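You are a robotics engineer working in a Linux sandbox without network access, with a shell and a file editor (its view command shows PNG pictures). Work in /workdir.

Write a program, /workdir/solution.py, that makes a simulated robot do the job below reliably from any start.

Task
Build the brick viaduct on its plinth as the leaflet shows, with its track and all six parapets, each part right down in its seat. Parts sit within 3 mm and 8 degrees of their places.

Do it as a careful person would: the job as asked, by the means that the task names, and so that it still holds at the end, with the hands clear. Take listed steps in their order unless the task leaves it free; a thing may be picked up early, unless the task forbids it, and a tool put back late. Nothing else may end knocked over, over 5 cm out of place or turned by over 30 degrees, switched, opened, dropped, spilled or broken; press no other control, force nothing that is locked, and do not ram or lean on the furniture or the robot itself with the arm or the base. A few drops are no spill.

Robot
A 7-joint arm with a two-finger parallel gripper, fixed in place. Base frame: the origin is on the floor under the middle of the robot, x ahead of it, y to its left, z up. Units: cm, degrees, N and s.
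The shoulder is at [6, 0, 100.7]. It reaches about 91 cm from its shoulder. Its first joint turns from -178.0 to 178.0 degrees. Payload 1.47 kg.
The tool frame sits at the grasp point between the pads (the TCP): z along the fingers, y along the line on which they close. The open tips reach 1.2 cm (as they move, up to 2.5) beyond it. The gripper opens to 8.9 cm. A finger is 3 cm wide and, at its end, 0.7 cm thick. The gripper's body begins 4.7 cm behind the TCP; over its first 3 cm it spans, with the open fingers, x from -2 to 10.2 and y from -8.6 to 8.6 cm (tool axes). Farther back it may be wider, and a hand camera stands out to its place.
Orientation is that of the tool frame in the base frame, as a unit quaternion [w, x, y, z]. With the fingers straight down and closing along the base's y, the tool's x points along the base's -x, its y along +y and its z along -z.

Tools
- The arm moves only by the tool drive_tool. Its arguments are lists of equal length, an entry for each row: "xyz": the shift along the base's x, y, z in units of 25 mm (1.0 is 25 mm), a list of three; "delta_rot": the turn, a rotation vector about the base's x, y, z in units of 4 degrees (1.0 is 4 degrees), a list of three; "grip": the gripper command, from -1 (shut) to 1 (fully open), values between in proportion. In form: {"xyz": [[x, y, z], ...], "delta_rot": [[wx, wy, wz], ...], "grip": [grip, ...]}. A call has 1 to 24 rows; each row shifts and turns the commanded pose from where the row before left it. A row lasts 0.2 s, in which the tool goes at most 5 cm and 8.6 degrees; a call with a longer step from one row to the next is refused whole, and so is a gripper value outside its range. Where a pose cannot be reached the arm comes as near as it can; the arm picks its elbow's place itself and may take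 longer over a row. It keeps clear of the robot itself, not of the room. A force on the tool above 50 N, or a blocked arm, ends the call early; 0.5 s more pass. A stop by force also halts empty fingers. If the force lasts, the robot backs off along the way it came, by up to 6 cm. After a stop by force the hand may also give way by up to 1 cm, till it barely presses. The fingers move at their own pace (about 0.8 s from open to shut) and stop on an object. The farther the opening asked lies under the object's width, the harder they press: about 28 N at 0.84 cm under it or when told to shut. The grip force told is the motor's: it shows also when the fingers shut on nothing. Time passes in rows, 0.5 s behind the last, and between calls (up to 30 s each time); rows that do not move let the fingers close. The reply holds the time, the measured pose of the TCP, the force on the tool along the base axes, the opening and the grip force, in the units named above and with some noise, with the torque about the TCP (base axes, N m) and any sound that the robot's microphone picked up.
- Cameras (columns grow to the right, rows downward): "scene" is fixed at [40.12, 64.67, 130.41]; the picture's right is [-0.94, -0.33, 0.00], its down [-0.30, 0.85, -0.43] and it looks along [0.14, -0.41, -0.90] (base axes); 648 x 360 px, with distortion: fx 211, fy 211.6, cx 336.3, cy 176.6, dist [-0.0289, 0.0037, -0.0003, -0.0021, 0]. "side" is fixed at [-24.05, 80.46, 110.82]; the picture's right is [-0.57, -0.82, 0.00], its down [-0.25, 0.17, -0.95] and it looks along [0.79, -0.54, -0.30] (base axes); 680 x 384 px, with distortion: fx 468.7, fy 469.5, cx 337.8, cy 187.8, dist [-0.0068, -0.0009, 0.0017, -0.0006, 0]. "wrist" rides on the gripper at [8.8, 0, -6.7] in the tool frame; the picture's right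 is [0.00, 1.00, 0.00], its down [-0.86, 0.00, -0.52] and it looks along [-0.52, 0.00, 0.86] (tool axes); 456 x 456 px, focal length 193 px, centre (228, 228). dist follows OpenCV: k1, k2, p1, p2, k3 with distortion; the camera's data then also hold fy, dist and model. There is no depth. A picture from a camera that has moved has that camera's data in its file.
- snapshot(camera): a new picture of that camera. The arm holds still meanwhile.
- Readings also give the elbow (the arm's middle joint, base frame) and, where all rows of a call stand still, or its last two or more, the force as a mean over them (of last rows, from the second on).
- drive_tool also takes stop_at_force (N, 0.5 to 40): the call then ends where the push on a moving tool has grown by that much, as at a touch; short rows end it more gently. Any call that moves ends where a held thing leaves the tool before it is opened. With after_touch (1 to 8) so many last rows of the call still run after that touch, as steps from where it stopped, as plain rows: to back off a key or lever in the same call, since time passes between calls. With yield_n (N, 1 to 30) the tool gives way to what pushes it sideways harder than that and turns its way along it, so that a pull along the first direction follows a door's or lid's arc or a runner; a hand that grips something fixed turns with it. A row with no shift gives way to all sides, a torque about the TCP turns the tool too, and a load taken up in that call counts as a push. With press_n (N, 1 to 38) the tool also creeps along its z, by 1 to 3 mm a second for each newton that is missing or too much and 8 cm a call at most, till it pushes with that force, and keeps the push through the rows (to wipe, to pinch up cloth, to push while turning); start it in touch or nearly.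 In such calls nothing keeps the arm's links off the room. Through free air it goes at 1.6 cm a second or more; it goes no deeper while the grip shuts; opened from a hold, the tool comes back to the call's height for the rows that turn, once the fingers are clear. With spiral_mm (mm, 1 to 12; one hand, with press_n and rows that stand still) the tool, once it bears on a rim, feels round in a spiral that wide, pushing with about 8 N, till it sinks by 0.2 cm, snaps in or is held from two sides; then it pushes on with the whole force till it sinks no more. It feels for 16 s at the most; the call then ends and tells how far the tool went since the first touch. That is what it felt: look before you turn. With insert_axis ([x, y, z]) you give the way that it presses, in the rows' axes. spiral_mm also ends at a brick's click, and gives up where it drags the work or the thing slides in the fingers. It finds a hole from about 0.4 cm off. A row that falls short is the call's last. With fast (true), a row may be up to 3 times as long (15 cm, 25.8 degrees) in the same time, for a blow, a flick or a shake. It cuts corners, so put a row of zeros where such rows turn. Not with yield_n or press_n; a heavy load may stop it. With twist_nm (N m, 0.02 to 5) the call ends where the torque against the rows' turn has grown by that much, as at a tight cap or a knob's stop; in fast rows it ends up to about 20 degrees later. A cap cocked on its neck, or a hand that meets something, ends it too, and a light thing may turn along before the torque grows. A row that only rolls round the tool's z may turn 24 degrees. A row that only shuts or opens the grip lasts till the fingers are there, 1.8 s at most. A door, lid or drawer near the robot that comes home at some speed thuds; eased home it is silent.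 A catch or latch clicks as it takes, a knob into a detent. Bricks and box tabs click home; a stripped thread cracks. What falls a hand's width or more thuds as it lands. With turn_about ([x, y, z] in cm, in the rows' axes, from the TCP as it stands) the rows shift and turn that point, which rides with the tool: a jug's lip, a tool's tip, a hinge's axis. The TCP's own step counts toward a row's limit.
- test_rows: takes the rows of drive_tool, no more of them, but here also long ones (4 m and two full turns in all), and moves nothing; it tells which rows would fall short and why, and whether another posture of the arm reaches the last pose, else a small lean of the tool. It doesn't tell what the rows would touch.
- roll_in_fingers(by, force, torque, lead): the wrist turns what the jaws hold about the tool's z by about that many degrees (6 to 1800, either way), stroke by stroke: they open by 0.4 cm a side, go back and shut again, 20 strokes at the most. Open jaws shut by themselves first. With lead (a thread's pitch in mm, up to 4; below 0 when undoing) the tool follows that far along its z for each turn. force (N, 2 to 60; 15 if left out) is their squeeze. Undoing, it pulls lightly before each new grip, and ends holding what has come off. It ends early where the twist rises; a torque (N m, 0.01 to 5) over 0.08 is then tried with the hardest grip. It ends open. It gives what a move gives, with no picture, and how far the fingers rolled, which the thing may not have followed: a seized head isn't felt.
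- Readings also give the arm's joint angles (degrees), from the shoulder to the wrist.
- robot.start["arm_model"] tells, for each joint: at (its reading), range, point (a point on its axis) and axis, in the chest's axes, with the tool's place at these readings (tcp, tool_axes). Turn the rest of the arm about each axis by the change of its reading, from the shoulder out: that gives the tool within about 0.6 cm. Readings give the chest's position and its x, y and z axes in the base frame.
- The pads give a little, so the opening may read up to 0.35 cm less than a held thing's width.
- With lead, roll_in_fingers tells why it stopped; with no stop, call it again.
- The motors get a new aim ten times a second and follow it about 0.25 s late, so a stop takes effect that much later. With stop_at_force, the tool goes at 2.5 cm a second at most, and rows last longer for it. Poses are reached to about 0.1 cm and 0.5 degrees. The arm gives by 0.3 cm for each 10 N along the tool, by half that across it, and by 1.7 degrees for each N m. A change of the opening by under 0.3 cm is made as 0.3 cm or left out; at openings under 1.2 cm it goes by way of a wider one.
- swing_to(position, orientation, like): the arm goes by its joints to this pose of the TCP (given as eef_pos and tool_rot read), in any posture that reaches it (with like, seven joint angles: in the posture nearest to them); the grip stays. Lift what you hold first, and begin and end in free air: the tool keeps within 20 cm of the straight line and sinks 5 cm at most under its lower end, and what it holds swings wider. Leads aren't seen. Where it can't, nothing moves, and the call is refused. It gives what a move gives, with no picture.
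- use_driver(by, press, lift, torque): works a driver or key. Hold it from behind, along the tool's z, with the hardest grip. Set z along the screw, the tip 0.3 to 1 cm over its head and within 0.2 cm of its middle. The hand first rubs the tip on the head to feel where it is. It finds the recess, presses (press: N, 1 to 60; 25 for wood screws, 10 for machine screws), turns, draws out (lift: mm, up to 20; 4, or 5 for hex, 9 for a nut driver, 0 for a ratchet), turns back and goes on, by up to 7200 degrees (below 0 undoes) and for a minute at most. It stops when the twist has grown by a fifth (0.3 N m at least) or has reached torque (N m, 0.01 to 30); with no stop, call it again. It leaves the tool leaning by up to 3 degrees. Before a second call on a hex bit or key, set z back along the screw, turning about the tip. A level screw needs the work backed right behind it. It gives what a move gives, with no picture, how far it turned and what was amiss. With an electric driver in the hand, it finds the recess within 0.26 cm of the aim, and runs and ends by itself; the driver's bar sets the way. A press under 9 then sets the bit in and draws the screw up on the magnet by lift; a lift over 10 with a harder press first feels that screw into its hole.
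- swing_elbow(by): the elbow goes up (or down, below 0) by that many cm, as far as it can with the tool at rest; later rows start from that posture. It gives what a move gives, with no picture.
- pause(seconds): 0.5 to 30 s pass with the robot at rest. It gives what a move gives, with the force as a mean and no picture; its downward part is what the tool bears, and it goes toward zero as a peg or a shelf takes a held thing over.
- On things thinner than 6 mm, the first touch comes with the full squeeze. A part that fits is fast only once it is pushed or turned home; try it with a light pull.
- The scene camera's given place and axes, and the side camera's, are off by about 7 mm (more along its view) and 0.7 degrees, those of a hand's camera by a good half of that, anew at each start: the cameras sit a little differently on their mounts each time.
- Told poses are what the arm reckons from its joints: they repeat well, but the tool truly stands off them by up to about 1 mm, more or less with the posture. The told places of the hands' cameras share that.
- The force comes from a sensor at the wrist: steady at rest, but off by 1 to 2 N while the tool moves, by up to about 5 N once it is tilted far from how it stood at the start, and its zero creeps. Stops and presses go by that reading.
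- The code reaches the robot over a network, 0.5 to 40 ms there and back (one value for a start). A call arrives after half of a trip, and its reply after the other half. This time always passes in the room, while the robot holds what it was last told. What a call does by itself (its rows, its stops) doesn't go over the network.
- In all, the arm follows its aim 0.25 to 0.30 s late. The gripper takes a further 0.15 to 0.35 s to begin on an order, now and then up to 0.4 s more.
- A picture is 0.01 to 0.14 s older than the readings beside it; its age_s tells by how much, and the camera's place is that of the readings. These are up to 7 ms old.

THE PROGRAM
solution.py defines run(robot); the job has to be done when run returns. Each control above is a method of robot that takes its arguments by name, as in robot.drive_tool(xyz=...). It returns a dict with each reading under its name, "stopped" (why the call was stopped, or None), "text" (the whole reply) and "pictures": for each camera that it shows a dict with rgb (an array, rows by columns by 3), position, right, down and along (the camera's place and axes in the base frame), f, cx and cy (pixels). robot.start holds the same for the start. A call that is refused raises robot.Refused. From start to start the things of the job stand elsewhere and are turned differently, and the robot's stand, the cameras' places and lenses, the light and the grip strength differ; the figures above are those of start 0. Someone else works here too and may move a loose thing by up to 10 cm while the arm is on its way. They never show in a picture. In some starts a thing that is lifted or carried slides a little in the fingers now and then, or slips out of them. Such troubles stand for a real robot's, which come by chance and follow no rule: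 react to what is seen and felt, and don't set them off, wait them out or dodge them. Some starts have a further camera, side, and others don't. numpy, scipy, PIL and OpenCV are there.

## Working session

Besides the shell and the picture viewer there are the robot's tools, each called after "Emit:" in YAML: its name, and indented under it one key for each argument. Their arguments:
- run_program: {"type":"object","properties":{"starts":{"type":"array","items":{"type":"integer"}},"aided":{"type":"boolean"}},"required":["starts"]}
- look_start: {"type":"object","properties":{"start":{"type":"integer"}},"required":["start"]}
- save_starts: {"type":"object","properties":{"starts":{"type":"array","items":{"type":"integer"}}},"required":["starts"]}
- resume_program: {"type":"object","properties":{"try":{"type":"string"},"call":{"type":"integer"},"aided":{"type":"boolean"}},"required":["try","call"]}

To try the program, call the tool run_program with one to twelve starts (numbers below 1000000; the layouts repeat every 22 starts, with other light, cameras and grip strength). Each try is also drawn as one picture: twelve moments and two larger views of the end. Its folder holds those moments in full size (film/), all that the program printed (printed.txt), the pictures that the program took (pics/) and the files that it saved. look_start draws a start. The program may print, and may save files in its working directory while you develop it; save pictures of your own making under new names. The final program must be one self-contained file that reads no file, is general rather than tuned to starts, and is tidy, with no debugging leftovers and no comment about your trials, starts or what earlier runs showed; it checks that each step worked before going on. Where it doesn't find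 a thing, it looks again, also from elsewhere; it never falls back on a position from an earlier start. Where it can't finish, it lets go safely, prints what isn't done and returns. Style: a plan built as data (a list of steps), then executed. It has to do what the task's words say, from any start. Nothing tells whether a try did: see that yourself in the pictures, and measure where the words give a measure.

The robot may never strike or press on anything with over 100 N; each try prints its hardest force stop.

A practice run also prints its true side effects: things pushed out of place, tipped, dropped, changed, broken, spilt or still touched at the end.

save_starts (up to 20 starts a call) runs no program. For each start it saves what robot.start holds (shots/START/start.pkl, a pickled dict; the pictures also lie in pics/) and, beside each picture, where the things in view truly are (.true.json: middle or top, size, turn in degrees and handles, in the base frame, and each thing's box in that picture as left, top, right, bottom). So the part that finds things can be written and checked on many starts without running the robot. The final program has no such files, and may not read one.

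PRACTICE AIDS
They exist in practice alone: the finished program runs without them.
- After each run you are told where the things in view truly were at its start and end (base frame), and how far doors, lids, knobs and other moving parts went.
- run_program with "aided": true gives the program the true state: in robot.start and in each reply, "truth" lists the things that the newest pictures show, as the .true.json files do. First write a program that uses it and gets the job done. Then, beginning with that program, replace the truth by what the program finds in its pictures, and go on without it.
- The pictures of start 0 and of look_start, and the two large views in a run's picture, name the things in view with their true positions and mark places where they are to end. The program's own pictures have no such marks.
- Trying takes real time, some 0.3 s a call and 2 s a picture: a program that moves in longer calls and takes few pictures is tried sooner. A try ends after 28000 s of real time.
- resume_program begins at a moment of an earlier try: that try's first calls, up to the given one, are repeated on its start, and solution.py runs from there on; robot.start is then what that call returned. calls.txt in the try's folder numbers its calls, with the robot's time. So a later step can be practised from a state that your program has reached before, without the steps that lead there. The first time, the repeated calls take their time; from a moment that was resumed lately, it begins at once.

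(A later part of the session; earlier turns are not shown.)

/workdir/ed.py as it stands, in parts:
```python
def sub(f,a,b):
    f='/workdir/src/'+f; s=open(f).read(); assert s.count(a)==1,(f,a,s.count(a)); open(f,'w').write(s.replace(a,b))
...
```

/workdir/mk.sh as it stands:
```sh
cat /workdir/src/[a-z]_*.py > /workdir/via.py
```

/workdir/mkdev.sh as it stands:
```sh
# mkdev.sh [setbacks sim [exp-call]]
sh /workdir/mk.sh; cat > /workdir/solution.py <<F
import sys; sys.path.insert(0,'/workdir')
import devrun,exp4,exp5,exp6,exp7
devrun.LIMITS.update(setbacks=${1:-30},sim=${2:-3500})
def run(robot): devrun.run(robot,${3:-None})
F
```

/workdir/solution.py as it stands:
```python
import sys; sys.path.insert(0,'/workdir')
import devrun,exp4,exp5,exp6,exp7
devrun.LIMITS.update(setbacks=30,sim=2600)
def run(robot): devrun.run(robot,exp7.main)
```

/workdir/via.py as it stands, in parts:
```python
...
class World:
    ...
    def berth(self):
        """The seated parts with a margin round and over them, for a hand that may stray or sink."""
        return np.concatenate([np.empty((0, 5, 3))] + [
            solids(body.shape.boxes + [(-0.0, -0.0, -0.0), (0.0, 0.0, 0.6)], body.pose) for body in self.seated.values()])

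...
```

```bash
cd /workdir && python - <<'E'
from ed import *
sub('g_world.py',"boxes + [(-0.0, -0.0, -0.0), (0.0, 0.0, 0.6)]","boxes + [(-0.1, -0.1, -0.1), (0.1, 0.1, 0.6)]")
E
sh mk.sh; grep -n "berth" -A3 src/g_world.py; grep -v "if DEBUG" via.py | awk 'length>120' | wc -l; grep -v "if DEBUG" via.py | awk 'length>125' | wc -l; cat src/a_geom.py src/b_kit.py src/c_hand.py
```

```text
52:    def berth(self):
53-        """The seated parts with a margin round and over them, for a hand that may stray or sink."""
54-        return np.concatenate([np.empty((0, 5, 3))] + [
55-            solids(body.shape.boxes + [(-0.1, -0.1, -0.1), (0.1, 0.1, 0.6)], body.pose) for body in self.seated.values()])
23
3
"""Builds the brick viaduct: finds each part, turns it upright if need be, seats it, checks it.

Lengths are in cm. A pose is a 4x4 matrix in the base frame. The "site" is the frame of the kit's
board: its origin lies on the board under the plinth's middle, x runs along the viaduct, y away
from the robot and z up. A part's frame has its origin in the middle of its foot.
"""
import contextlib
import functools
import itertools
from collections import Counter, namedtuple

import cv2
import numpy as np
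from scipy.spatial.transform import Rotation

cv2.setNumThreads(1)
RANDOM = np.random.default_rng(0)

# ------------------------------------------------------------------------------------ geometry

X, Y, Z = np.eye(3)
CORNERS = np.array(list(itertools.product((0, 1), repeat=3)))


def frame(rotation=np.eye(3), position=(0, 0, 0)):
    pose = np.eye(4)
    pose[:3, :3], pose[:3, 3] = rotation, position
    return pose


def shift(*offset):
    return frame(position=np.ravel(offset))


def spin(axis, degrees=1.0):
    return frame(cv2.Rodrigues(np.radians(np.asarray(axis, float) * degrees))[0])


def invert(pose):
    return frame(pose[:3, :3].T, -pose[:3, 3] @ pose[:3, :3])


def apply(pose, points):
    return points @ pose[:3, :3].T + pose[:3, 3]


def about(point, motion):
    """The motion, carried out about a point instead of the origin."""
    return shift(point) @ motion @ shift(-np.asarray(point))


def unit(vector):
    return vector / (np.linalg.norm(vector, axis=-1, keepdims=True) + 1e-12)


def turn_between(start, end):
    """The rotation vector, in degrees, that takes one pose's orientation to the other's."""
    return np.degrees(Rotation.from_matrix(end[:3, :3] @ start[:3, :3].T).as_rotvec())


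def tilt_of(direction):
    return np.degrees(np.arccos(np.clip(direction[2], -1, 1)))


def aligning(source, target):
    """The least turn that takes one direction to another."""
    axis = np.cross(source, target)
    return spin(unit(axis), np.degrees(np.arctan2(np.linalg.norm(axis), source @ target)))


def box_corners(boxes):
    return boxes[..., :1, :] + CORNERS * (boxes[..., 1:, :] - boxes[..., :1, :])


def within(boxes, points):
    return ((points[:, None] > boxes[:, 0]) & (points[:, None] < boxes[:, 1])).all(2)


def hidden(boxes, points, eye):
    """Which of the points the boxes hide from the eye."""
    ray = eye - points
    ray[np.abs(ray) < 1e-9] = 1e-9
    enter, leave = 0.0, 1.0
    for axis in range(3):
        low, high = ((boxes[:, side, axis, None] - points[:, axis]) / ray[:, axis] for side in (0, 1))
        enter = np.maximum(enter, np.minimum(low, high))
        leave = np.minimum(leave, np.maximum(low, high))
    return (leave > enter).any(0)


def solids(boxes, poses):
    """Boxes put at poses, as rows of middle, half sizes and the three axes."""
    poses = np.reshape(poses, (-1, 4, 4))
    rows = np.empty((len(poses), len(boxes), 5, 3))
    rows[:, :, 0] = np.einsum("pij,bj->pbi", poses[:, :3, :3], boxes.mean(1)) + poses[:, None, :3, 3]
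    rows[:, :, 1] = (boxes[:, 1] - boxes[:, 0]) / 2
    rows[:, :, 2:] = poses[:, None, :3, :3].transpose(0, 1, 3, 2)
    return rows.reshape(-1, 5, 3)


def clearance(these, those, enough=3.0):
    """The least gap between two sets of solids, by separating axes; below zero they overlap."""
    def bounds(rows, margin):
        extent = np.einsum("na,nai->in", rows[:, 1], np.abs(rows[:, 2:])) + margin
        return np.ascontiguousarray([rows[:, 0].T - extent, rows[:, 0].T + extent])

    def gap_along(axes):
        gap = np.abs(axes @ (a[:, 0] - b[:, 0])[..., None])
        for rows in (a, b):
            gap -= np.abs(axes @ rows[:, 2:].transpose(0, 2, 1)) @ rows[:, 1, :, None]
        return gap[..., 0]

    (low, high), (other_low, other_high) = bounds(these, enough)[..., None], bounds(those, 0)[:, :, None]
    i, j = np.nonzero(((low < other_high) & (high > other_low)).all(0))
    a, b = these[i], those[j]
    gaps = gap_along(np.concatenate([a[:, 2:], b[:, 2:]], 1)).max(1)
    a, b, gaps = (rows[gaps < enough] for rows in (a, b, gaps))
    if not len(gaps):
        return enough
    crossed = np.cross(a[:, 2:, None], b[:, None, 2:]).reshape(-1, 9, 3)
    skew = np.where(np.linalg.norm(crossed, axis=2) > 1e-3, gap_along(unit(crossed)), -np.inf)
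    return min(enough, np.maximum(gaps, skew.max(1)).min())


def free_fall(these, those, limit):
    """How far the first solids can sink before they meet the others, up to about the limit."""
    these, fall = these.copy(), 0.0
    while fall < limit and (gap := clearance(these, those)) > 0.003:
        these[:, 0, 2] -= gap
        fall += gap
    return fall


# ------------------------------------------------------------------------------------- the kit

BOARD, GRAVEL, BRICK, STONE, TABLE, WOOD, GRASS = range(7)
BOARD_THICKNESS = 1.2
BOARD_X, BOARD_Y = (-43.0, 43.0), (-20.5, 11.5)
TABLE_FRONT = -25.0


def block(x, y, z, material=BRICK):
    """One box; a single number stands for a span from minus to plus that much."""
    spans = [sorted(span) if np.ndim(span) else (-span, span) for span in (x, y, z)]
    return [(np.transpose(spans), material)]


def pair(x, y, z, material=BRICK):
    """A box and its mirror image across y = 0."""
    return block(x, y, z, material) + block(x, np.negative(y), z, material)


def holed(length, width, z, holes, material):
    """A slab with holes, each given as (x of its middle, half length, half width)."""
    blocks, start = [], -length
    for middle, half, wide in holes:
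        blocks += block((start, middle - half), width, z, material)
        blocks += pair((middle - half, middle + half), (wide, width), z, material)
        start = middle + half
    return blocks + block((start, length), width, z, material)


class Shape:
    """A union of boxes, with sample points along its edges and on its skin."""

    def __init__(self, blocks, step=0.4):
        self.boxes = np.array([box for box, _ in blocks], float)
        self.materials = np.array([material for _, material in blocks])
        self.hull = np.array([self.boxes[:, 0].min(0), self.boxes[:, 1].max(0)])
        self.middle, self.size = self.hull.mean(0), self.hull[1] - self.hull[0]
        self.corners, self.face = box_corners(self.boxes).reshape(-1, 3), self.size.prod() / self.size.min()
        self.step, self.edges = step, self._edge_samples(step)
        self.skin, self.fine_skin = self._skin_samples(600), self._skin_samples(6000)

    def material_at(self, points):
        hits = within(self.boxes, points)
        return np.where(hits.any(1), self.materials[hits.argmax(1)], -1)

    def _edge_samples(self, step):
        """Rows of point, direction and the way out of the body."""
        rows = []
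        for (low, high), axis in itertools.product(self.boxes, range(3)):
            along, first, second = np.roll(np.eye(3), -axis, 0)
            count = max(1, round((high - low)[axis] / step))
            share = (np.arange(count)[:, None] + 0.5) / count * along
            points = low + (high - low) * np.vstack([share + c for c in CORNERS if not c[axis]])
            quarters = np.array([first + second, first - second, -first - second, second - first])
            around = np.array([self.material_at(points + 0.004 * q) for q in quarters]).T
            filled = (around >= 0).sum(1)
            seam = (filled == 2) & (np.where(around >= 0, around, GRASS).min(1) < around.max(1))
            out = unit((around < 0) @ quarters)
            rows.append(np.stack([points, 0 * points + along, out], 1)[(filled % 2 == 1) | seam])
        rows = np.concatenate(rows)
        return rows[np.unique(rows[:, :2].round(2).reshape(-1, 6), axis=0, return_index=True)[1]]

    def _skin_samples(self, tries):
        """Points, normals, materials, and the area that each point stands for."""
        sizes = self.boxes[:, 1] - self.boxes[:, 0]
        areas = (sizes.prod(1, keepdims=True) / sizes).ravel()
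        box, axis = np.divmod(np.searchsorted(np.cumsum(areas), (np.arange(tries) + 0.5) / tries * areas.sum()), 3)
        share = (np.arange(tries)[:, None] * (0.8191725, 0.6710436, 0.5497005) + 0.5) % 1
        side = np.arange(tries) % 2
        share[np.arange(tries), axis] = side
        points, normals = self.boxes[box, 0] + share * sizes[box], np.eye(3)[axis] * (2 * side[:, None] - 1)
        outer = self.material_at(points + 0.004 * normals) < 0
        return points[outer], normals[outer], self.materials[box][outer], 2 * areas.sum() / tries


def arch_shape(length=4.14, width=2.0, radius=3.62):
    steps = radius * np.sin(np.radians(np.linspace(0, 65, 7)))
    blocks = holed(length, width, (4.35, 4.8), [(0, 2.0, 1.18)], BRICK) + block(length, width, (steps[-1], 4.35))
    for low, high in zip(steps, steps[1:]):
        for side in (-1, 1):
            blocks += block((side * np.sqrt(radius ** 2 - low ** 2), side * length), width, (low, high))
    shape = Shape(blocks)
    x, y, z = shape.edges[:, 0].T
    stepped = (z > 0.01) & (z < 4.0) & (np.abs(x) < length - 0.01)
    vault = [[(radius * np.cos(a), side * width, radius * np.sin(a)), (-np.sin(a), 0, np.cos(a)),
              unit(np.array([-np.cos(a), side, -np.sin(a)]))]
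             for a in np.linspace(0.1, np.pi - 0.1, 26) for side in (-1, 1)]
    shape.edges = np.concatenate([shape.edges[~stepped], vault])
    return shape


SHAPES = {
    "abutment": Shape(
        block(2.0, 2.45, (0, 6.15)) + block((-2.0, 1.15), 2.45, (6.15, 10.9))
        + pair((1.15, 2.0), (2.1, 2.45), (6.15, 10.9)) + block((-2.0, 0.85), 2.45, (10.9, 11.5), STONE)
        + block((-2.0, 0.85), 1.25, (11.5, 12.0), GRAVEL) + pair((-2.0, 0.85), (0.44, 0.56), (12.0, 12.27), GRAVEL)
        + pair((-2.0, 0.85), (2.0, 2.6), (11.5, 12.88))
        + pair((-2.0, 0.85), (2.0, 2.6), (12.88, 12.9), STONE), 0.5),
    "pier": Shape(
        block(1.0, 2.45, (0, 6.15)) + pair(1.0, (2.08, 2.45), (6.15, 10.9)) + block(0.25, 2.08, (6.15, 10.9)), 0.5),
    "arch": arch_shape(),
    "deck": Shape(
        block(1.95, 1.1, (0, 0.4), STONE) + block(4.46, 2.8, (0.4, 0.8), STONE)
        + block(4.46, 1.3, (0.8, 0.95), STONE)
        + pair(4.46, (1.3, 2.03), (0.8, 1.2), STONE) + pair(4.46, (2.57, 2.8), (0.8, 1.2), STONE)
        + pair((4.0, 4.46), (2.03, 2.57), (0.8, 1.2), STONE) + pair((-4.0, -4.46), (2.03, 2.57), (0.8, 1.2), STONE)),
    "track": Shape(block(6.73, 1.25, (0, 0.57), GRAVEL) + pair(6.73, (0.44, 0.56), (0.57, 0.76), GRAVEL)),
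    "parapet": Shape(
        block(4.0, 0.25, (0, 0.4)) + block(4.39, 0.29, (0.4, 1.68)) + block(4.39, 0.29, (1.68, 1.7), STONE), 0.3),
}

SOCKETS = [(-14.5, 2.02, 2.46), (-4.5, 1.02, 2.46), (4.5, 1.02, 2.46), (14.5, 2.02, 2.46)]
LAWN = Shape(holed(17.8, 5.0, (1.4, 2.2), SOCKETS, GRASS), 0.6)
PLINTH = Shape(holed(17.8, 5.0, (1.4, 2.2), SOCKETS, GRASS) + block(18.0, 5.2, (0, 1.4)), 0.6)
RACK = Shape(holed(10.8, 0.8, (0, 0.7), [(-5.9, 4.05, 0.3), (5.9, 4.05, 0.3)], WOOD))
STAND = Shape(block(0.4, 1.8, (0, 0.7), WOOD))
BOARD_TILES = Shape([tile for xs in itertools.pairwise(np.linspace(*BOARD_X, 9))
                     for ys in itertools.pairwise(np.linspace(*BOARD_Y, 4))
                     for tile in block(xs, ys, (-0.01, 0), BOARD)], 5)
LEAFLET = Shape(block(22, (0, 12), (0, 34)), 5)


class Body:
    """A shape at a pose."""

    def __init__(self, shape, pose, kind=None):
        self.shape, self.pose, self.kind = shape, pose, kind

    def at(self, pose):
        return Body(self.shape, pose, self.kind)

    @property
    def middle(self):
        return apply(self.pose, self.shape.middle)

    @property
    def bottom(self):
        return apply(self.pose, self.shape.corners)[:, 2].min()

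    def hull(self):
        return solids(self.shape.hull[None], self.pose)

    def solids(self):
        return solids(self.shape.boxes, self.pose)

    def ways_round(self):
        """The poses in which a part looks and fits the same."""
        return [self] if self.kind == "abutment" else [self, self.at(self.pose @ spin(Z, 180))]

    def distance(self, other):
        """How far the same corner of two poses lies apart at most."""
        corners = box_corners(self.shape.hull)
        return np.linalg.norm(apply(self.pose, corners) - apply(other.pose, corners), axis=1).max()

    def offset(self, other):
        """The distance to the other pose, whichever way round that fits better."""
        return min(map(self.distance, other.ways_round()))


def part(kind, pose):
    return Body(SHAPES[kind], pose, kind)


def fixtures(site):
    """What is fast to the board: the parapet racks, the track stands and the plinth."""
    return ([Body(RACK, site @ shift(31.5, y, 0)) for y in (-9, -13, -17)]
            + [Body(STAND, site @ shift(x, -15.5, 0)) for x in (-12.5, -4.5, 4.5, 12.5)] + [Body(PLINTH, site)])


# ------------------------------------------------------------------------------------ the hand

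OPEN = 8.89
CAMERA_MOUNT = frame(np.array([(0, 1, 0), (-0.8557, 0, -0.5174), (-0.5174, 0, 0.8557)]).T, (8.66, 0, -6.76))


def tip_reach(opening):
    """How far the finger tips stand beyond the TCP; the linkage swings them out as they shut."""
    return np.sqrt(5.5 ** 2 - (opening / 2 - 0.9) ** 2) - 3.0


def finger_boxes(opening, shut=None):
    """The fingers and their links, or the room they sweep between two openings."""
    shut = opening if shut is None else shut
    inner, outer, tip, root = shut / 2, opening / 2, tip_reach(shut), tip_reach(opening)
    knuckle = 5.6 + 0.49 * opening - 0.0125 * opening ** 2
    blocks = (pair(1.5, (inner, outer + 0.78), (root - 1.0, tip))
              + pair(1.5, (inner, outer + 1.15), (root - 3.0, tip - 1.0))
              + pair(1.6, (inner, outer + 2.6), (root - 4.4, root - 3.0))
              + pair(1.6, (0, outer + 3.7), (root - 5.4, root - 4.4))
              + pair(1.2, (0, knuckle), (-8.6, root - 5.4)))
    return np.array([box for box, _ in blocks])


PALM_BOXES = np.array([box for box, _ in
                       block(2.6, 5.3, (-7.7, -4.7)) + block(3.9, 5.4, (-15, -7.7))
                       + block((0, 10.3), 1.6, (-5.8, -4.7)) + block((0, 11.3), 1.6, (-12.5, -5.8))
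                       + block((-5.6, 0), 2.2, (-12.7, -8.1))
                       + block(4.8, 6.5, (-30, -15))])


@functools.cache
def hand_boxes(opening, shut=None):
    return np.concatenate([finger_boxes(opening, shut), PALM_BOXES])
```

```bash
cd /workdir && sh mkdev.sh && cat solution.py && cat devrun.py dq.sh
```

```text
import sys; sys.path.insert(0,'/workdir')
import devrun,exp4,exp5,exp6,exp7
devrun.LIMITS.update(setbacks=30,sim=3500)
def run(robot): devrun.run(robot,None)
"""dev wrapper: records calls, prints diagnostics"""
import sys,os,pickle,time,traceback,shutil
import numpy as np
KN={'viaduct abutment':'abutment','viaduct pier':'pier','viaduct arch':'arch','deck slab':'deck','viaduct track':'track','parapet wall':'parapet'}
LIMITS={'setbacks':7,'sim':1300}
class Cap(Exception): pass
class Rec:
    def __init__(s,r): s.r=r; s.start=r.start; s.Refused=r.Refused; s.log=[]; s.truth=[]; s.t=0; s.n=0
    def __getattr__(s,name):
        def call(**k):
            s.n+=1
            if s.t-s.start['t']>LIMITS['sim']: raise Cap()
            try: out=getattr(s.r,name)(**k)
            except s.r.Refused as e: s.log.append((name,k,str(e))); s.note('REFUSED',name,str(e)[:150]); raise
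            s.t=out.get('t',s.t)
            if out.get('stopped') and 'as was asked' not in out['stopped']: s.note('STOP',out['stopped'][:150])
            if name=='snapshot': s.truth=out.get('truth') or []
            s.log.append((name,k,out)); return out
        return call
    def note(s,*a):
        with open('diag.txt','a') as f: print('%4d %4.0f'%(s.n,s.t),*a,file=f)
def hook(via,rec):
    B={}; init=via.Builder.__init__
    def ini(self,robot): init(self,robot); B['b']=self
    via.Builder.__init__=ini
    r=lambda a,n=2:np.round(a,n).tolist()
    def loc(b):
        w=B['b'].world; l=via.invert(w.site)@b.pose
        return '%s(%.2f,%.2f,%.2f y%.0f t%.0f)'%(b.kind[:3],*via.apply(l,b.shape.middle),np.degrees(np.arctan2(l[1,0],l[0,0])),via.tilt_of(l[:3,2]))
    def err(b):
        c=[t for t in rec.truth if KN.get(t['name'])==b.kind]
        if not c: return ''
        t=min(c,key=lambda t:np.linalg.norm(t['centre']-b.middle)); d=(b.middle-t['centre'])@B['b'].world.site[:3,:3]
        return 'e%s t%s'%(str(r(d)).replace(' ',''),t['tilt']) if np.linalg.norm(d)<3 else ''
    def dbg(what,*a):
        if not isinstance(what,str): rec.note('   confirm',loc(a[0]),r(what.quality(a[0])),err(a[0])); return
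        if what=='hold':
            d=via.apply(a[1].pose,a[1].shape.middle)-via.apply(a[0].pose,a[0].shape.middle); rec.note('  hold',r(d),r(via.turn_between(a[0].pose,a[1].pose),1),r(a[2]),err(a[1].at(B['b'].hand.pose@a[1].pose)))
        elif what=='sight': rec.note('  sight',r(a[1].middle-a[0].middle),r(a[2]),err(a[1]))
        elif what=='insert': rec.note('  insert',a[1],'gap',r(a[2]),'seat',r((via.invert(B['b'].world.site@a[0].place)@a[4])[:2,3]))
        elif what=='judge': rec.note('  judge',loc(a[1]),r(a[2]),r(a[3]),err(a[1]))
        elif what=='plan':
            w=B['b'].world; rec.plans[rec.n]=dict(state(w),step=a[0].name,body=(a[1].kind,a[1].pose))
            t=a[2]
            if isinstance(t,(via.Drag,via.Push)): rec.note('PLAN',a[0].name,loc(t.body),'drag',r(t.move@w.site[:3,:3],1)[:2],'t%.0f'%via.tilt_of(-t.tool[:3,2])); return
            a=(a[0],t.body if t else a[1]); rec.note('PLAN',a[0].name,loc(a[1]),t and '%s cost %.1f w%.1f o%.1f t%.0f>%.0f sq%d'%('seat' if t.seats else loc(a[1].at(t.goal)),t.cost,t.grasp.width,t.opening,via.tilt_of(-(a[1].pose@t.grasp.pose)[:3,2]),via.tilt_of(-(t.goal@t.grasp.pose)[:3,2]),t.grasp.square))
        else: rec.note(what,*[loc(x) if hasattr(x,'kind') and hasattr(x,'pose') else x for x in a])
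    via.DEBUG=dbg; rec.plans={}; rec.reviews={}
    def state(w): return dict(site=w.site,mount=w.mount,palette=w.palette,leaflet=w.leaflet.pose,loose=[(b.kind,b.pose) for b in w.loose],seated={n:(b.kind,b.pose) for n,b in w.seated.items()})
    look=via.Hand.look; review=via.World.review
    def lk(self,mount): v=look(self,mount); v.call=rec.n; return v
    def rv(self,views,area,suspect=None):
        rec.reviews[rec.n]=dict(state(self),views=[v.call for v in views],area=area,suspect=suspect and (suspect.kind,suspect.pose))
        t=time.process_time(); review(self,views,area,suspect)
        if self.missing(): rec.note('MISSING',self.missing())
        rec.reviews[rec.n]['after']=[(b.kind,b.pose) for b in self.loose]
    via.Hand.look=lk; via.World.review=rv
    def pr(*a):
        (B.get('n',0)<6 or 'not done' in str(a)) and print(*a); rec.note('!!',*a); B['n']=B.get('n',0)+1
        if B['n']>=LIMITS['setbacks']: raise Cap()
    via.print=pr
    return B
def run(robot,main=None):
    shutil.copy('/workdir/via.py','via_used.py'); sys.path.insert(0,os.getcwd()); import via_used as via
    rec=Rec(robot); B=hook(via,rec); t0=time.time()
    try: (main(via,rec) if main else via.run(rec))
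    except Cap: print('CAP')
    except Exception: print(traceback.format_exc()[-900:]); rec.note(traceback.format_exc())
    finally:
        import cv2
        for _,_,o in rec.log:
            for p in (o.get('pictures') or {}).values() if isinstance(o,dict) else (): p['rgb']=cv2.imencode('.png',p['rgb'])[1]
        pickle.dump((robot.start,rec.log),open('rec.pkl','wb')); st=dict(robot.start); st.pop('pictures',None); pickle.dump((st,rec.plans,rec.reviews),open('states.pkl','wb'))
        print('calls',rec.n,'sim',round(rec.t),'real',round(time.time()-t0),'cpu',round(time.process_time()))
#!/bin/sh
./dg.sh "$1" $2 $3 | grep -v "insert.*gap -\?0.[01]\| judge.*\[-\?0.0[0-9]*\(,-\?0.0[0-9]*\)\?\]\|seat cost [012]\|insert \[0,0\]\| stand .* -\?0.0"
```

Emit:
run_program:
  starts: [312,313,314,315,316,317,318,319,320,321,322,323]

```text
start 312: the program ran to its end; ended at 1343 s after 806 calls; force stops 0; side effects: none; picture: runs/035_start312/film.png
truly, at the start (base frame, cm): viaduct abutment middle [23.5, 50.9, 81.6], turned 43.0 degrees; viaduct pier middle [37.5, 46.5, 80.6], turned -46.0 degrees; viaduct track middle [35.4, 19.8, 76.3], turned -45.0 degrees; viaduct abutment middle [33.5, 39.1, 81.6], turned -83.0 degrees; viaduct pier middle [31.6, 48.0, 80.6], turned -63.0 degrees; viaduct track middle [47.4, 7.8, 76.3], turned -45.0 degrees; viaduct arch middle [75.0, 11.3, 77.6], turned -45.0 degrees; deck slab middle [11.9, 46.7, 75.4], turned 41.0 degrees; parapet wall middle [58.4, -5.4, 76.4], turned -45.0 degrees; parapet wall middle [80.7, -10.8, 74.8], turned 42.0 degrees; viaduct arch middle [85.6, -0.7, 77.0], turned -25.0 degrees; deck slab middle [17.9, 39.2, 75.8], turned -32.0 degrees; parapet wall middle [61.2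, -2.5, 76.4], turned -45.0 degrees; parapet wall middle [72.3, -21.0, 74.3], turned 177.0 degrees; viaduct arch middle [73.2, 1.1, 77.6], turned -45.0 degrees; deck slab middle [26.9, 30.4, 75.8], turned 45.0 degrees
truly, at the end (base frame, cm): viaduct abutment middle [62.6, 14.5, 83.0], turned 135.0 degrees; viaduct pier middle [49.2, 28.0, 82.0], turned -45.0 degrees; viaduct track middle [57.2, 20.0, 88.5], turned -45.0 degrees; viaduct abutment middle [42.1, 35.0, 83.0], turned -45.0 degrees; viaduct pier middle [55.5, 21.6, 82.0], turned -45.0 degrees; viaduct track middle [47.6, 29.6, 88.5], turned -45.0 degrees; viaduct arch middle [52.3, 24.8, 85.2], turned -45.0 degrees; deck slab middle [58.7, 18.5, 87.8], turned 135.0 degrees; parapet wall middle [54.0, 26.4, 88.8], turned -45.0 degrees; parapet wall middle [44.5, 29.6, 88.8], turned -45.0 degrees; viaduct arch middle [58.7, 18.5, 85.2], turned -45.0 degrees; deck slab middle [52.4, 24.8, 87.8], turned -45.0 degrees; parapet wall middle [47.7, 32.7, 88.8], turned -45.0 degrees; parapet wall middle [57.1, 16.8, 88.8], turned -45.0 degrees; viaduct arch middle [46.0, 31.2, 85.2], turned -45.0 degrees; deck slab middle [46.1, 31.2, 87.8], turned 135.0 degrees
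there is no free way
the viaduct is built
calls 806 sim 1343 real 1393 cpu 109

start 313: the program ran to its end; ended at 1038 s after 624 calls; force stops 0; side effects: none; picture: runs/035_start313/film.png
truly, at the start (base frame, cm): viaduct abutment middle [36.2, 33.9, 81.6], turned -76.0 degrees; viaduct pier middle [29.4, 43.8, 80.6], turned -60.0 degrees; viaduct track middle [38.9, 16.3, 76.3], turned -45.0 degrees; viaduct abutment middle [38.9, 47.4, 81.6], turned -45.0 degrees; viaduct pier middle [35.1, 52.7, 80.6], turned -131.0 degrees; viaduct track middle [50.9, 4.2, 76.3], turned -45.0 degrees; viaduct arch middle [78.5, 7.8, 77.6], turned -45.0 degrees; deck slab middle [15.8, 37.7, 75.8], turned -150.0 degrees; parapet wall middle [61.9, -8.9, 76.4], turned -45.0 degrees; parapet wall middle [70.3, -17.3, 76.4], turned -45.0 degrees; viaduct arch middle [83.6, -17.1, 76.4], turned -119.0 degrees; deck slab middle [24.4, 32.9, 75.8], turned 45.0 degrees; parapet wall middle [64.8, -6.1, 76.4], turned -45.0 degrees; parapet wall middle [85.6, -6.8, 76.0], turned -80.0 degrees; viaduct arch middle [76.7, -2.5, 77.6], turned -45.0 degrees; deck slab middle [30.4, 26.9, 75.8], turned 45.0 degrees
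truly, at the end (base frame, cm): viaduct abutment middle [66.1, 11.0, 83.0], turned 135.0 degrees; viaduct pier middle [52.7, 24.4, 82.0], turned -45.0 degrees; viaduct track middle [60.7, 16.4, 88.5], turned -45.0 degrees; viaduct abutment middle [45.7, 31.5, 83.0], turned -45.0 degrees; viaduct pier middle [59.0, 18.1, 82.0], turned -45.0 degrees; viaduct track middle [51.1, 26.1, 88.5], turned -45.0 degrees; viaduct arch middle [55.9, 21.3, 85.2], turned -45.0 degrees; deck slab middle [55.9, 21.3, 87.8], turned 134.0 degrees; parapet wall middle [54.3, 19.7, 88.8], turned -46.0 degrees; parapet wall middle [57.6, 22.9, 88.8], turned -46.0 degrees; viaduct arch middle [62.3, 14.8, 85.2], turned -45.0 degrees; deck slab middle [49.6, 27.6, 87.8], turned 135.0 degrees; parapet wall middle [48.0, 26.0, 88.8], turned -45.0 degrees; parapet wall middle [60.7, 13.2, 88.8], turned 134.0 degrees; viaduct arch middle [49.6, 27.6, 85.2], turned -45.0 degrees; deck slab middle [62.3, 14.8, 87.8], turned 135.0 degrees
the arch has left the fingers
the deck is not where it was
the parapet has left the fingers
the parapet has left the fingers
the viaduct is built
calls 624 sim 1038 real 1156 cpu 120

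start 314: the program ran to its end; ended at 967 s after 593 calls; force stops 0; side effects: none; picture: runs/035_start314/film.png
truly, at the start (base frame, cm): viaduct abutment middle [16.9, 52.4, 81.6], turned 138.0 degrees; viaduct pier middle [16.7, 68.2, 80.6], turned -12.0 degrees; viaduct track middle [28.3, 33.9, 76.3], turned -45.0 degrees; viaduct abutment middle [28.1, 62.4, 81.6], turned 31.0 degrees; viaduct pier middle [27.4, 51.5, 80.6], turned 104.0 degrees; viaduct track middle [40.3, 21.9, 76.3], turned -45.0 degrees; viaduct arch middle [67.9, 25.5, 77.6], turned -45.0 degrees; deck slab middle [6.3, 60.2, 75.8], turned 22.0 degrees; parapet wall middle [51.3, 8.8, 76.4], turned -45.0 degrees; parapet wall middle [59.7, 0.4, 76.4], turned -45.0 degrees; viaduct arch middle [79.8, 12.8, 77.6], turned 41.0 degrees; deck slab middle [9.3, 46.9, 75.8], turned 39.0 degrees; parapet wall middle [68.9, 10.1, 76.0], turned -142.0 degrees; parapet wall middle [66.3, 2.0, 76.0], turned -46.0 degrees; viaduct arch middle [61.6, 12.7, 77.6], turned -144.0 degrees; deck slab middle [19.8, 44.5, 75.8], turned 45.0 degrees
truly, at the end (base frame, cm): viaduct abutment middle [55.5, 28.6, 83.0], turned 135.0 degrees; viaduct pier middle [42.1, 42.1, 82.0], turned -45.0 degrees; viaduct track middle [50.1, 34.1, 88.5], turned -45.0 degrees; viaduct abutment middle [35.0, 49.1, 83.0], turned -45.0 degrees; viaduct pier middle [48.4, 35.7, 82.0], turned 135.0 degrees; viaduct track middle [40.5, 43.8, 88.5], turned -45.0 degrees; viaduct arch middle [38.9, 45.3, 85.2], turned -45.0 degrees; deck slab middle [45.3, 38.9, 87.8], turned -45.0 degrees; parapet wall middle [47.0, 40.5, 88.8], turned -45.0 degrees; parapet wall middle [40.6, 46.9, 88.8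], turned -45.0 degrees; viaduct arch middle [51.7, 32.5, 85.2], turned -45.0 degrees; deck slab middle [38.9, 45.4, 87.8], turned -45.0 degrees; parapet wall middle [37.3, 43.7, 88.8], turned 135.0 degrees; parapet wall middle [43.7, 37.3, 88.8], turned -46.0 degrees; viaduct arch middle [45.3, 38.9, 85.2], turned 135.0 degrees; deck slab middle [51.7, 32.5, 87.8], turned 135.0 degrees
the viaduct is built
calls 593 sim 967 real 1135 cpu 110

start 315: the program ran to its end; ended at 947 s after 599 calls; force stops 0; side effects: none; picture: runs/035_start315/film.png
truly, at the start (base frame, cm): viaduct abutment middle [22.6, 70.7, 81.6], turned -45.0 degrees; viaduct pier middle [15.0, 62.9, 80.6], turned 144.0 degrees; viaduct track middle [28.3, 33.9, 76.3], turned -45.0 degrees; viaduct abutment middle [29.0, 53.1, 81.6], turned 142.0 degrees; viaduct pier middle [25.0, 64.0, 80.6], turned 158.0 degrees; viaduct track middle [40.3, 21.9, 76.3], turned -45.0 degrees; viaduct arch middle [67.9, 25.5, 77.6], turned -45.0 degrees; deck slab middle [6.2, 56.1, 75.8], turned -94.0 degrees; parapet wall middle [51.3, 8.8, 76.4], turned -45.0 degrees; parapet wall middle [67.6, -3.8, 74.8], turned 18.0 degrees; viaduct arch middle [85.6, 14.6, 76.4], turned 62.0 degrees; deck slab middle [13.8, 50.6, 75.8], turned 45.0 degrees; parapet wall middle [54.2, 11.6, 76.4], turned -45.0 degrees; parapet wall middle [62.5, 3.3, 76.4], turned -45.0 degrees; viaduct arch middle [60.1, 20.2, 77.6], turned 45.0 degrees; deck slab middle [19.8, 44.5, 75.8], turned 45.0 degrees
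truly, at the end (base frame, cm): viaduct abutment middle [55.5, 28.7, 83.0], turned 135.0 degrees; viaduct pier middle [42.1, 42.1, 82.0], turned 135.0 degrees; viaduct track middle [50.1, 34.2, 88.5], turned -45.0 degrees; viaduct abutment middle [35.0, 49.2, 83.0], turned -45.0 degrees; viaduct pier middle [48.5, 35.7, 82.0], turned 135.0 degrees; viaduct track middle [40.6, 43.8, 88.5], turned -45.0 degrees; viaduct arch middle [39.0, 45.3, 85.2], turned -45.0 degrees; deck slab middle [45.4, 38.9, 87.8], turned -45.0 degrees; parapet wall middle [53.4, 34.2, 88.8], turned -45.0 degrees; parapet wall middle [43.8, 37.3, 88.8], turned -45.0 degrees; viaduct arch middle [51.7, 32.6, 85.2], turned -45.0 degrees; deck slab middle [51.8, 32.6, 87.8], turned -45.0 degrees; parapet wall middle [40.6, 46.9, 88.8], turned -45.0 degrees; parapet wall middle [37.4, 43.8, 88.8], turned -45.0 degrees; viaduct arch middle [45.3, 38.9, 85.2], turned -45.0 degrees; deck slab middle [39.0, 45.3, 87.8], turned 135.0 degrees
the viaduct is built
calls 599 sim 947 real 1094 cpu 90

start 316: the program ran to its end; ended at 896 s after 553 calls; force stops 0; side effects: none; picture: runs/035_start316/film.png
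truly, at the start (base frame, cm): viaduct abutment middle [44.5, 6.1, 81.6], turned -96.0 degrees; viaduct pier middle [47.9, 15.3, 80.6], turned -89.0 degrees; viaduct track middle [34.0, -11.0, 76.3], turned -90.0 degrees; viaduct abutment middle [55.5, 12.3, 81.6], turned -15.0 degrees; viaduct pier middle [54.2, 4.5, 80.6], turned 120.0 degrees; viaduct track middle [34.0, -28.0, 76.3], turned -90.0 degrees; viaduct arch middle [56.0, -45.0, 77.6], turned -90.0 degrees; deck slab middle [33.7, 23.4, 75.8], turned 60.0 degrees; parapet wall middle [32.5, -45.1, 76.4], turned -90.0 degrees; parapet wall middle [32.9, -66.2, 74.8], turned -141.0 degrees; viaduct arch middle [50.5, -59.0, 77.6], turned -48.0 degrees; deck slab middle [31.4, 12.4, 75.8], turned 160.0 degrees; parapet wall middle [36.5, -45.1, 76.4], turned -90.0 degrees; parapet wall middle [44.0, -65.9, 74.8], turned -167.0 degrees; viaduct arch middle [47.6, -49.3, 77.6], turned -19.0 degrees; deck slab middle [35.5, 2.5, 75.8], turned 0.0 degrees
truly, at the end (base frame, cm): viaduct abutment middle [49.5, -5.0, 83.0], turned -90.0 degrees; viaduct pier middle [49.5, -15.0, 82.0], turned -90.0 degrees; viaduct track middle [49.5, -26.3, 88.5], turned -90.0 degrees; viaduct abutment middle [49.5, -34.0, 83.0], turned 91.0 degrees; viaduct pier middle [49.5, -24.0, 82.0], turned 90.0 degrees; viaduct track middle [49.5, -12.7, 88.5], turned -90.0 degrees; viaduct arch middle [49.5, -10.5, 85.2], turned -90.0 degrees; deck slab middle [49.5, -19.6, 87.8], turned 90.0 degrees; parapet wall middle [51.8, -10.5, 88.8], turned -90.0 degrees; parapet wall middle [47.2, -10.5, 88.8], turned -90.0 degrees; viaduct arch middle [49.5, -28.5, 85.2], turned -90.0 degrees; deck slab middle [49.6, -28.6, 87.8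], turned 90.0 degrees; parapet wall middle [51.9, -28.5, 88.8], turned -90.0 degrees; parapet wall middle [47.3, -28.5, 88.8], turned 90.0 degrees; viaduct arch middle [49.5, -19.5, 85.2], turned -90.0 degrees; deck slab middle [49.5, -10.5, 87.8], turned 90.0 degrees
the viaduct is built
calls 553 sim 896 real 1052 cpu 90

start 317: the program ran to its end; ended at 1097 s after 688 calls; force stops 0; side effects: none; picture: runs/035_start317/film.png
truly, at the start (base frame, cm): viaduct abutment middle [29.7, 56.6, 81.6], turned -45.0 degrees; viaduct pier middle [16.6, 52.7, 79.4], turned -24.0 degrees; viaduct track middle [35.4, 19.8, 76.3], turned -45.0 degrees; viaduct abutment middle [32.8, 38.8, 81.6], turned 41.0 degrees; viaduct pier middle [41.3, 46.7, 80.6], turned 40.0 degrees; viaduct track middle [47.4, 7.8, 76.3], turned -45.0 degrees; viaduct arch middle [68.5, 7.8, 77.6], turned 55.0 degrees; deck slab middle [10.2, 39.3, 75.8], turned 56.0 degrees; parapet wall middle [58.4, -5.4, 76.4], turned -45.0 degrees; parapet wall middle [81.7, -9.9, 74.8], turned 63.0 degrees; viaduct arch middle [87.3, -1.5, 77.0], turned -4.0 degrees; deck slab middle [28.4, 45.3, 75.8], turned 51.0 degrees; parapet wall middle [61.2, -2.5, 76.4], turned -45.0 degrees; parapet wall middle [69.6, -10.9, 76.4], turned -45.0 degrees; viaduct arch middle [73.2, 1.1, 77.6], turned -45.0 degrees; deck slab middle [26.9, 30.4, 75.8], turned 45.0 degrees
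truly, at the end (base frame, cm): viaduct abutment middle [62.6, 14.5, 83.0], turned 135.0 degrees; viaduct pier middle [49.2, 27.9, 82.0], turned -45.0 degrees; viaduct track middle [57.2, 20.0, 88.5], turned -45.0 degrees; viaduct abutment middle [42.1, 35.0, 83.0], turned -45.0 degrees; viaduct pier middle [55.5, 21.6, 82.0], turned -45.0 degrees; viaduct track middle [47.6, 29.6, 88.5], turned -45.0 degrees; viaduct arch middle [52.4, 24.8, 85.2], turned 135.0 degrees; deck slab middle [46.0, 31.1, 87.8], turned 135.0 degrees; parapet wall middle [47.6, 32.7, 88.8], turned -45.0 degrees; parapet wall middle [57.2, 16.8, 88.8], turned 135.0 degrees; viaduct arch middle [58.8, 18.4, 85.2], turned -45.0 degrees; deck slab middle [52.4, 24.8, 87.8], turned 135.0 degrees; parapet wall middle [44.4, 29.5, 88.8], turned -45.0 degrees; parapet wall middle [60.4, 20.0, 88.8], turned -45.0 degrees; viaduct arch middle [46.0, 31.1, 85.2], turned -45.0 degrees; deck slab middle [58.8, 18.4, 87.8], turned 135.0 degrees
the abutment has left the fingers
the viaduct is built
calls 688 sim 1097 real 1213 cpu 109

start 318: the program ran to its end; ended at 861 s after 521 calls; force stops 0; side effects: none; picture: runs/035_start318/film.png
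truly, at the start (base frame, cm): viaduct abutment middle [32.0, 45.7, 81.6], turned -115.0 degrees; viaduct pier middle [26.2, 60.4, 80.6], turned -73.0 degrees; viaduct track middle [35.4, 26.9, 76.3], turned -45.0 degrees; viaduct abutment middle [39.5, 53.9, 81.6], turned 100.0 degrees; viaduct pier middle [33.1, 58.7, 80.6], turned 50.0 degrees; viaduct track middle [47.4, 14.8, 76.3], turned -45.0 degrees; viaduct arch middle [75.0, 18.4, 77.6], turned -45.0 degrees; deck slab middle [11.5, 46.5, 75.8], turned -153.0 degrees; parapet wall middle [58.4, 1.7, 76.4], turned -45.0 degrees; parapet wall middle [66.8, -6.6, 76.4], turned -45.0 degrees; viaduct arch middle [81.3, 3.5, 77.6], turned 64.0 degrees; deck slab middle [20.9, 43.5, 75.8], turned 45.0 degrees; parapet wall middle [61.2, 4.5, 76.4], turned -45.0 degrees; parapet wall middle [74.7, -10.6, 74.8], turned 41.0 degrees; viaduct arch middle [73.2, 8.1, 77.6], turned -45.0 degrees; deck slab middle [26.9, 37.5, 75.8], turned 45.0 degrees
truly, at the end (base frame, cm): viaduct abutment middle [42.1, 42.1, 83.0], turned -45.0 degrees; viaduct pier middle [49.2, 35.0, 82.0], turned -45.0 degrees; viaduct track middle [57.2, 27.0, 88.5], turned -45.0 degrees; viaduct abutment middle [62.6, 21.6, 83.0], turned 135.0 degrees; viaduct pier middle [55.5, 28.7, 82.0], turned 135.0 degrees; viaduct track middle [47.7, 36.6, 88.5], turned -45.0 degrees; viaduct arch middle [52.4, 31.8, 85.2], turned -45.0 degrees; deck slab middle [52.4, 31.9, 87.8], turned 135.0 degrees; parapet wall middle [60.4, 27.0, 88.8], turned -45.0 degrees; parapet wall middle [47.7, 39.8, 88.8], turned -45.0 degrees; viaduct arch middle [58.8, 25.5, 85.2], turned 135.0 degrees; deck slab middle [46.1, 38.2, 87.8], turned 135.0 degrees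; parapet wall middle [54.0, 33.4, 88.8], turned -45.0 degrees; parapet wall middle [44.5, 36.6, 88.8], turned -45.0 degrees; viaduct arch middle [46.0, 38.2, 85.2], turned -45.0 degrees; deck slab middle [58.7, 25.5, 87.8], turned 135.0 degrees
the viaduct is built
calls 521 sim 861 real 1025 cpu 93

start 319: the program ran to its end; ended at 862 s after 535 calls; force stops 0; side effects: none; picture: runs/035_start319/film.png
truly, at the start (base frame, cm): viaduct abutment middle [24.8, 59.4, 81.6], turned 110.0 degrees; viaduct pier middle [11.8, 59.2, 80.6], turned -138.0 degrees; viaduct track middle [21.2, 33.9, 76.3], turned -45.0 degrees; viaduct abutment middle [21.2, 65.1, 81.6], turned -45.0 degrees; viaduct pier middle [15.1, 72.2, 80.6], turned -45.0 degrees; viaduct track middle [33.2, 21.9, 76.3], turned -45.0 degrees; viaduct arch middle [60.8, 25.5, 77.6], turned -45.0 degrees; deck slab middle [0.4, 59.8, 75.8], turned 29.0 degrees; parapet wall middle [53.2, 8.8, 76.0], turned -47.0 degrees; parapet wall middle [52.6, 0.4, 76.4], turned -45.0 degrees; viaduct arch middle [69.1, 14.9, 77.6], turned 128.0 degrees; deck slab middle [6.7, 50.6, 75.8], turned 45.0 degrees; parapet wall middle [68.9, 4.1, 74.8], turned 90.0 degrees; parapet wall middle [55.4, 3.3, 76.4], turned -45.0 degrees; viaduct arch middle [53.0, 19.4, 77.6], turned -32.0 degrees; deck slab middle [19.2, 54.2, 75.8], turned -47.0 degrees
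truly, at the end (base frame, cm): viaduct abutment middle [48.5, 28.7, 83.0], turned 135.0 degrees; viaduct pier middle [35.0, 42.1, 82.0], turned 135.0 degrees; viaduct track middle [33.4, 43.7, 88.5], turned -45.0 degrees; viaduct abutment middle [28.0, 49.2, 83.0], turned -45.0 degrees; viaduct pier middle [41.4, 35.7, 82.0], turned -45.0 degrees; viaduct track middle [43.0, 34.1, 88.5], turned -45.0 degrees; viaduct arch middle [31.8, 45.4, 85.2], turned -45.0 degrees; deck slab middle [31.8, 45.4, 87.8], turned -45.0 degrees; parapet wall middle [42.9, 31.0, 88.8], turned -45.0 degrees; parapet wall middle [39.8, 40.5, 88.8], turned -45.0 degrees; viaduct arch middle [38.2, 39.0, 85.2], turned 135.0 degrees; deck slab middle [44.6, 32.6, 87.8], turned -45.0 degrees; parapet wall middle [46.2, 34.2, 88.8], turned 135.0 degrees; parapet wall middle [36.6, 37.4, 88.8], turned -45.0 degrees; viaduct arch middle [44.6, 32.6, 85.2], turned -45.0 degrees; deck slab middle [38.2, 39.0, 87.8], turned -45.0 degrees
the viaduct is built
calls 535 sim 862 real 1034 cpu 102

start 320: the program ran to its end; ended at 1029 s after 620 calls; force stops 0; side effects: none; picture: runs/035_start320/film.png
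truly, at the start (base frame, cm): viaduct abutment middle [39.0, 37.9, 81.6], turned -54.0 degrees; viaduct pier middle [32.5, 44.7, 80.6], turned -137.0 degrees; viaduct track middle [38.9, 16.3, 76.3], turned -45.0 degrees; viaduct abutment middle [38.9, 47.4, 81.6], turned -45.0 degrees; viaduct pier middle [45.5, 43.2, 80.6], turned -140.0 degrees; viaduct track middle [50.9, 4.2, 76.3], turned -45.0 degrees; viaduct arch middle [78.5, 7.8, 77.6], turned -45.0 degrees; deck slab middle [28.8, 50.7, 75.8], turned -139.0 degrees; parapet wall middle [61.9, -8.9, 76.4], turned -45.0 degrees; parapet wall middle [70.3, -17.3, 76.4], turned -45.0 degrees; viaduct arch middle [84.2, -2.2, 77.6], turned 130.0 degrees; deck slab middle [24.4, 32.9, 75.8], turned 45.0 degrees; parapet wall middle [64.8, -6.1, 76.4], turned -45.0 degrees; parapet wall middle [84.0, -14.5, 74.3], turned 64.0 degrees; viaduct arch middle [71.5, 3.2, 77.6], turned 106.0 degrees; deck slab middle [30.4, 26.9, 75.8], turned 45.0 degrees
truly, at the end (base frame, cm): viaduct abutment middle [66.1, 11.0, 83.0], turned 135.0 degrees; viaduct pier middle [59.1, 18.0, 82.0], turned 135.0 degrees; viaduct track middle [60.7, 16.4, 88.5], turned -45.0 degrees; viaduct abutment middle [45.7, 31.5, 83.0], turned -45.0 degrees; viaduct pier middle [52.7, 24.4, 82.0], turned 135.0 degrees; viaduct track middle [51.1, 26.0, 88.5], turned -45.0 degrees; viaduct arch middle [55.9, 21.3, 85.2], turned -45.0 degrees; deck slab middle [55.9, 21.3, 87.8], turned 135.0 degrees; parapet wall middle [51.2, 29.3, 88.8], turned -45.0 degrees; parapet wall middle [63.9, 16.5, 88.8], turned -45.0 degrees; viaduct arch middle [62.3, 14.9, 85.2], turned 135.0 degrees; deck slab middle [49.5, 27.7, 87.8], turned -45.0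 degrees; parapet wall middle [57.5, 22.9, 88.8], turned -45.0 degrees; parapet wall middle [60.7, 13.2, 88.8], turned 135.0 degrees; viaduct arch middle [49.5, 27.6, 85.2], turned 135.0 degrees; deck slab middle [62.3, 14.8, 87.8], turned -45.0 degrees
the viaduct is built
calls 620 sim 1029 real 1174 cpu 110

start 321: the program ran to its end; ended at 1712 s after 1041 calls; force stops 0; side effects: none; picture: runs/035_start321/film.png
truly, at the start (base frame, cm): viaduct abutment middle [24.0, 49.6, 81.6], turned -135.0 degrees; viaduct pier middle [17.3, 47.6, 80.6], turned -95.0 degrees; viaduct track middle [35.4, 19.8, 76.3], turned -45.0 degrees; viaduct abutment middle [37.8, 45.5, 81.6], turned 44.0 degrees; viaduct pier middle [31.7, 40.7, 80.6], turned 121.0 degrees; viaduct track middle [47.4, 7.8, 76.3], turned -45.0 degrees; viaduct arch middle [75.0, 11.3, 77.6], turned -45.0 degrees; deck slab middle [10.0, 42.6, 75.8], turned 130.0 degrees; parapet wall middle [58.4, -5.4, 76.4], turned -45.0 degrees; parapet wall middle [66.8, -13.7, 76.4], turned -45.0 degrees; viaduct arch middle [84.4, -1.7, 77.6], turned 37.0 degrees; deck slab middle [20.9, 36.4, 75.8], turned 45.0 degrees; parapet wall middle [74.9, 0.5, 76.0], turned -54.0 degrees; parapet wall middle [75.9, -15.5, 75.1], turned 123.0 degrees; viaduct arch middle [67.5, 6.4, 77.6], turned 59.0 degrees; deck slab middle [26.9, 30.4, 75.8], turned 45.0 degrees
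truly, at the end (base frame, cm): viaduct abutment middle [62.6, 14.5, 83.0], turned 135.0 degrees; viaduct pier middle [55.6, 21.6, 82.0], turned 135.0 degrees; viaduct track middle [57.1, 20.1, 88.5], turned -45.0 degrees; viaduct abutment middle [42.1, 35.0, 83.0], turned -45.0 degrees; viaduct pier middle [49.2, 28.0, 82.0], turned 135.0 degrees; viaduct track middle [47.5, 29.6, 88.5], turned -45.0 degrees; viaduct arch middle [52.4, 24.8, 85.2], turned -45.0 degrees; deck slab middle [52.3, 24.8, 87.8], turned 135.0 degrees; parapet wall middle [44.3, 29.6, 88.8], turned -44.0 degrees; parapet wall middle [68.3, -12.3, 75.5], turned -45.0 degrees; viaduct arch middle [58.8, 18.4, 85.2], turned -45.0 degrees; deck slab middle [58.8, 18.5, 87.8], turned -45.0 degrees; parapet wall middle [47.6, 32.8, 88.8], turned -45.0 degrees; parapet wall middle [50.7, 23.3, 88.8], turned -45.0 degrees; viaduct arch middle [46.0, 31.2, 85.2], turned 135.0 degrees; deck slab middle [46.0, 31.2, 87.8], turned -45.0 degrees
the pier has left the fingers
the deck has left the fingers
the parapet has left the fingers
the parapet has left the fingers
the parapet can be neither grasped nor pushed
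the parapet can be neither grasped nor pushed
CAP
calls 1041 sim 1712 real 1689 cpu 176

start 322: the program ran to its end; ended at 1056 s after 669 calls; force stops 0; side effects: none; picture: runs/035_start322/film.png
truly, at the start (base frame, cm): viaduct abutment middle [61.0, 39.0, 81.6], turned -90.0 degrees; viaduct pier middle [35.0, 37.3, 80.6], turned 92.0 degrees; viaduct track middle [39.0, 9.0, 76.3], turned -90.0 degrees; viaduct abutment middle [58.6, 32.8, 81.6], turned 2.0 degrees; viaduct pier middle [56.1, 23.5, 80.6], turned -41.0 degrees; viaduct track middle [39.0, -8.0, 76.3], turned -90.0 degrees; viaduct arch middle [61.0, -25.0, 77.6], turned -90.0 degrees; deck slab middle [43.5, 40.5, 75.8], turned 84.0 degrees; parapet wall middle [37.5, -25.1, 76.4], turned -90.0 degrees; parapet wall middle [37.5, -36.9, 76.4], turned -90.0 degrees; viaduct arch middle [61.0, -36.5, 77.6], turned -90.0 degrees; deck slab middle [40.5, 31.0, 75.8], turned 0.0 degrees; parapet wall middle [41.5, -25.1, 76.4], turned -90.0 degrees; parapet wall middle [41.5, -36.9, 76.4], turned -90.0 degrees; viaduct arch middle [52.8, -26.0, 77.6], turned 130.0 degrees; deck slab middle [40.5, 22.5, 75.8], turned 0.0 degrees
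truly, at the end (base frame, cm): viaduct abutment middle [54.5, 15.0, 83.0], turned -90.0 degrees; viaduct pier middle [54.5, 5.0, 82.0], turned 90.0 degrees; viaduct track middle [54.6, 7.3, 88.5], turned -90.0 degrees; viaduct abutment middle [54.5, -14.0, 83.0], turned 90.0 degrees; viaduct pier middle [54.5, -4.0, 82.0], turned -91.0 degrees; viaduct track middle [54.5, -6.3, 88.5], turned -90.0 degrees; viaduct arch middle [54.5, 0.5, 85.2], turned -90.0 degrees; deck slab middle [54.5, 0.5, 87.8], turned 90.0 degrees; parapet wall middle [52.3, 0.5, 88.8], turned -90.0 degrees; parapet wall middle [52.3, 9.6, 88.8], turned -90.0 degrees; viaduct arch middle [54.5, 9.6, 85.2], turned -90.0 degrees; deck slab middle [54.6, 9.6, 87.8], turned -90.0 degrees; parapet wall middle [56.9, 9.6, 88.8], turned -90.0 degrees; parapet wall middle [56.8, 0.5, 88.8], turned -90.0 degrees; viaduct arch middle [54.5, -8.5, 85.2], turned 90.0 degrees; deck slab middle [54.5, -8.4, 87.8], turned -90.0 degrees
the deck has left the fingers
the track has left the fingers
the track has left the fingers
the track has left the fingers
the viaduct is built
calls 669 sim 1056 real 1213 cpu 120

start 323: the program ran to its end; ended at 970 s after 590 calls; force stops 0; side effects: none; picture: runs/035_start323/film.png
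truly, at the start (base frame, cm): viaduct abutment middle [28.8, 44.7, 81.6], turned -54.0 degrees; viaduct pier middle [16.0, 54.6, 75.0], turned -26.0 degrees; viaduct track middle [38.9, 16.3, 76.3], turned -45.0 degrees; viaduct abutment middle [33.5, 50.0, 81.6], turned 144.0 degrees; viaduct pier middle [41.5, 40.7, 80.6], turned 48.0 degrees; viaduct track middle [50.9, 4.2, 76.3], turned -45.0 degrees; viaduct arch middle [78.5, 7.8, 77.6], turned -45.0 degrees; deck slab middle [12.0, 37.1, 75.8], turned -65.0 degrees; parapet wall middle [61.9, -8.9, 76.4], turned -45.0 degrees; parapet wall middle [70.3, -17.3, 76.4], turned -45.0 degrees; viaduct arch middle [86.6, -0.4, 77.6], turned -45.0 degrees; deck slab middle [24.4, 32.9, 75.8], turned 45.0 degrees; parapet wall middle [78.6, -21.9, 74.8], turned 33.0 degrees; parapet wall middle [82.5, -8.8, 76.0], turned 73.0 degrees; viaduct arch middle [74.2, 2.3, 77.6], turned -53.0 degrees; deck slab middle [30.4, 26.9, 75.8], turned 45.0 degrees
truly, at the end (base frame, cm): viaduct abutment middle [45.7, 31.5, 83.0], turned -45.0 degrees; viaduct pier middle [59.1, 18.0, 82.0], turned 135.0 degrees; viaduct track middle [60.7, 16.4, 88.5], turned -45.0 degrees; viaduct abutment middle [66.1, 11.0, 83.0], turned 135.0 degrees; viaduct pier middle [52.7, 24.4, 82.0], turned 135.0 degrees; viaduct track middle [51.1, 26.1, 88.5], turned -45.0 degrees; viaduct arch middle [55.9, 21.2, 85.2], turned -45.0 degrees; deck slab middle [55.9, 21.3, 87.8], turned -45.0 degrees; parapet wall middle [63.8, 16.4, 88.8], turned -45.0 degrees; parapet wall middle [51.2, 29.2, 88.8], turned -46.0 degrees; viaduct arch middle [62.3, 14.9, 85.2], turned -45.0 degrees; deck slab middle [49.6, 27.7, 87.8], turned 134.0 degrees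; parapet wall middle [54.3, 19.7, 88.8], turned -46.0 degrees; parapet wall middle [60.6, 13.3, 88.8], turned 135.0 degrees; viaduct arch middle [49.6, 27.6, 85.2], turned -45.0 degrees; deck slab middle [62.3, 14.8, 87.8], turned 135.0 degrees
the viaduct is built
calls 590 sim 970 real 1102 cpu 92
```

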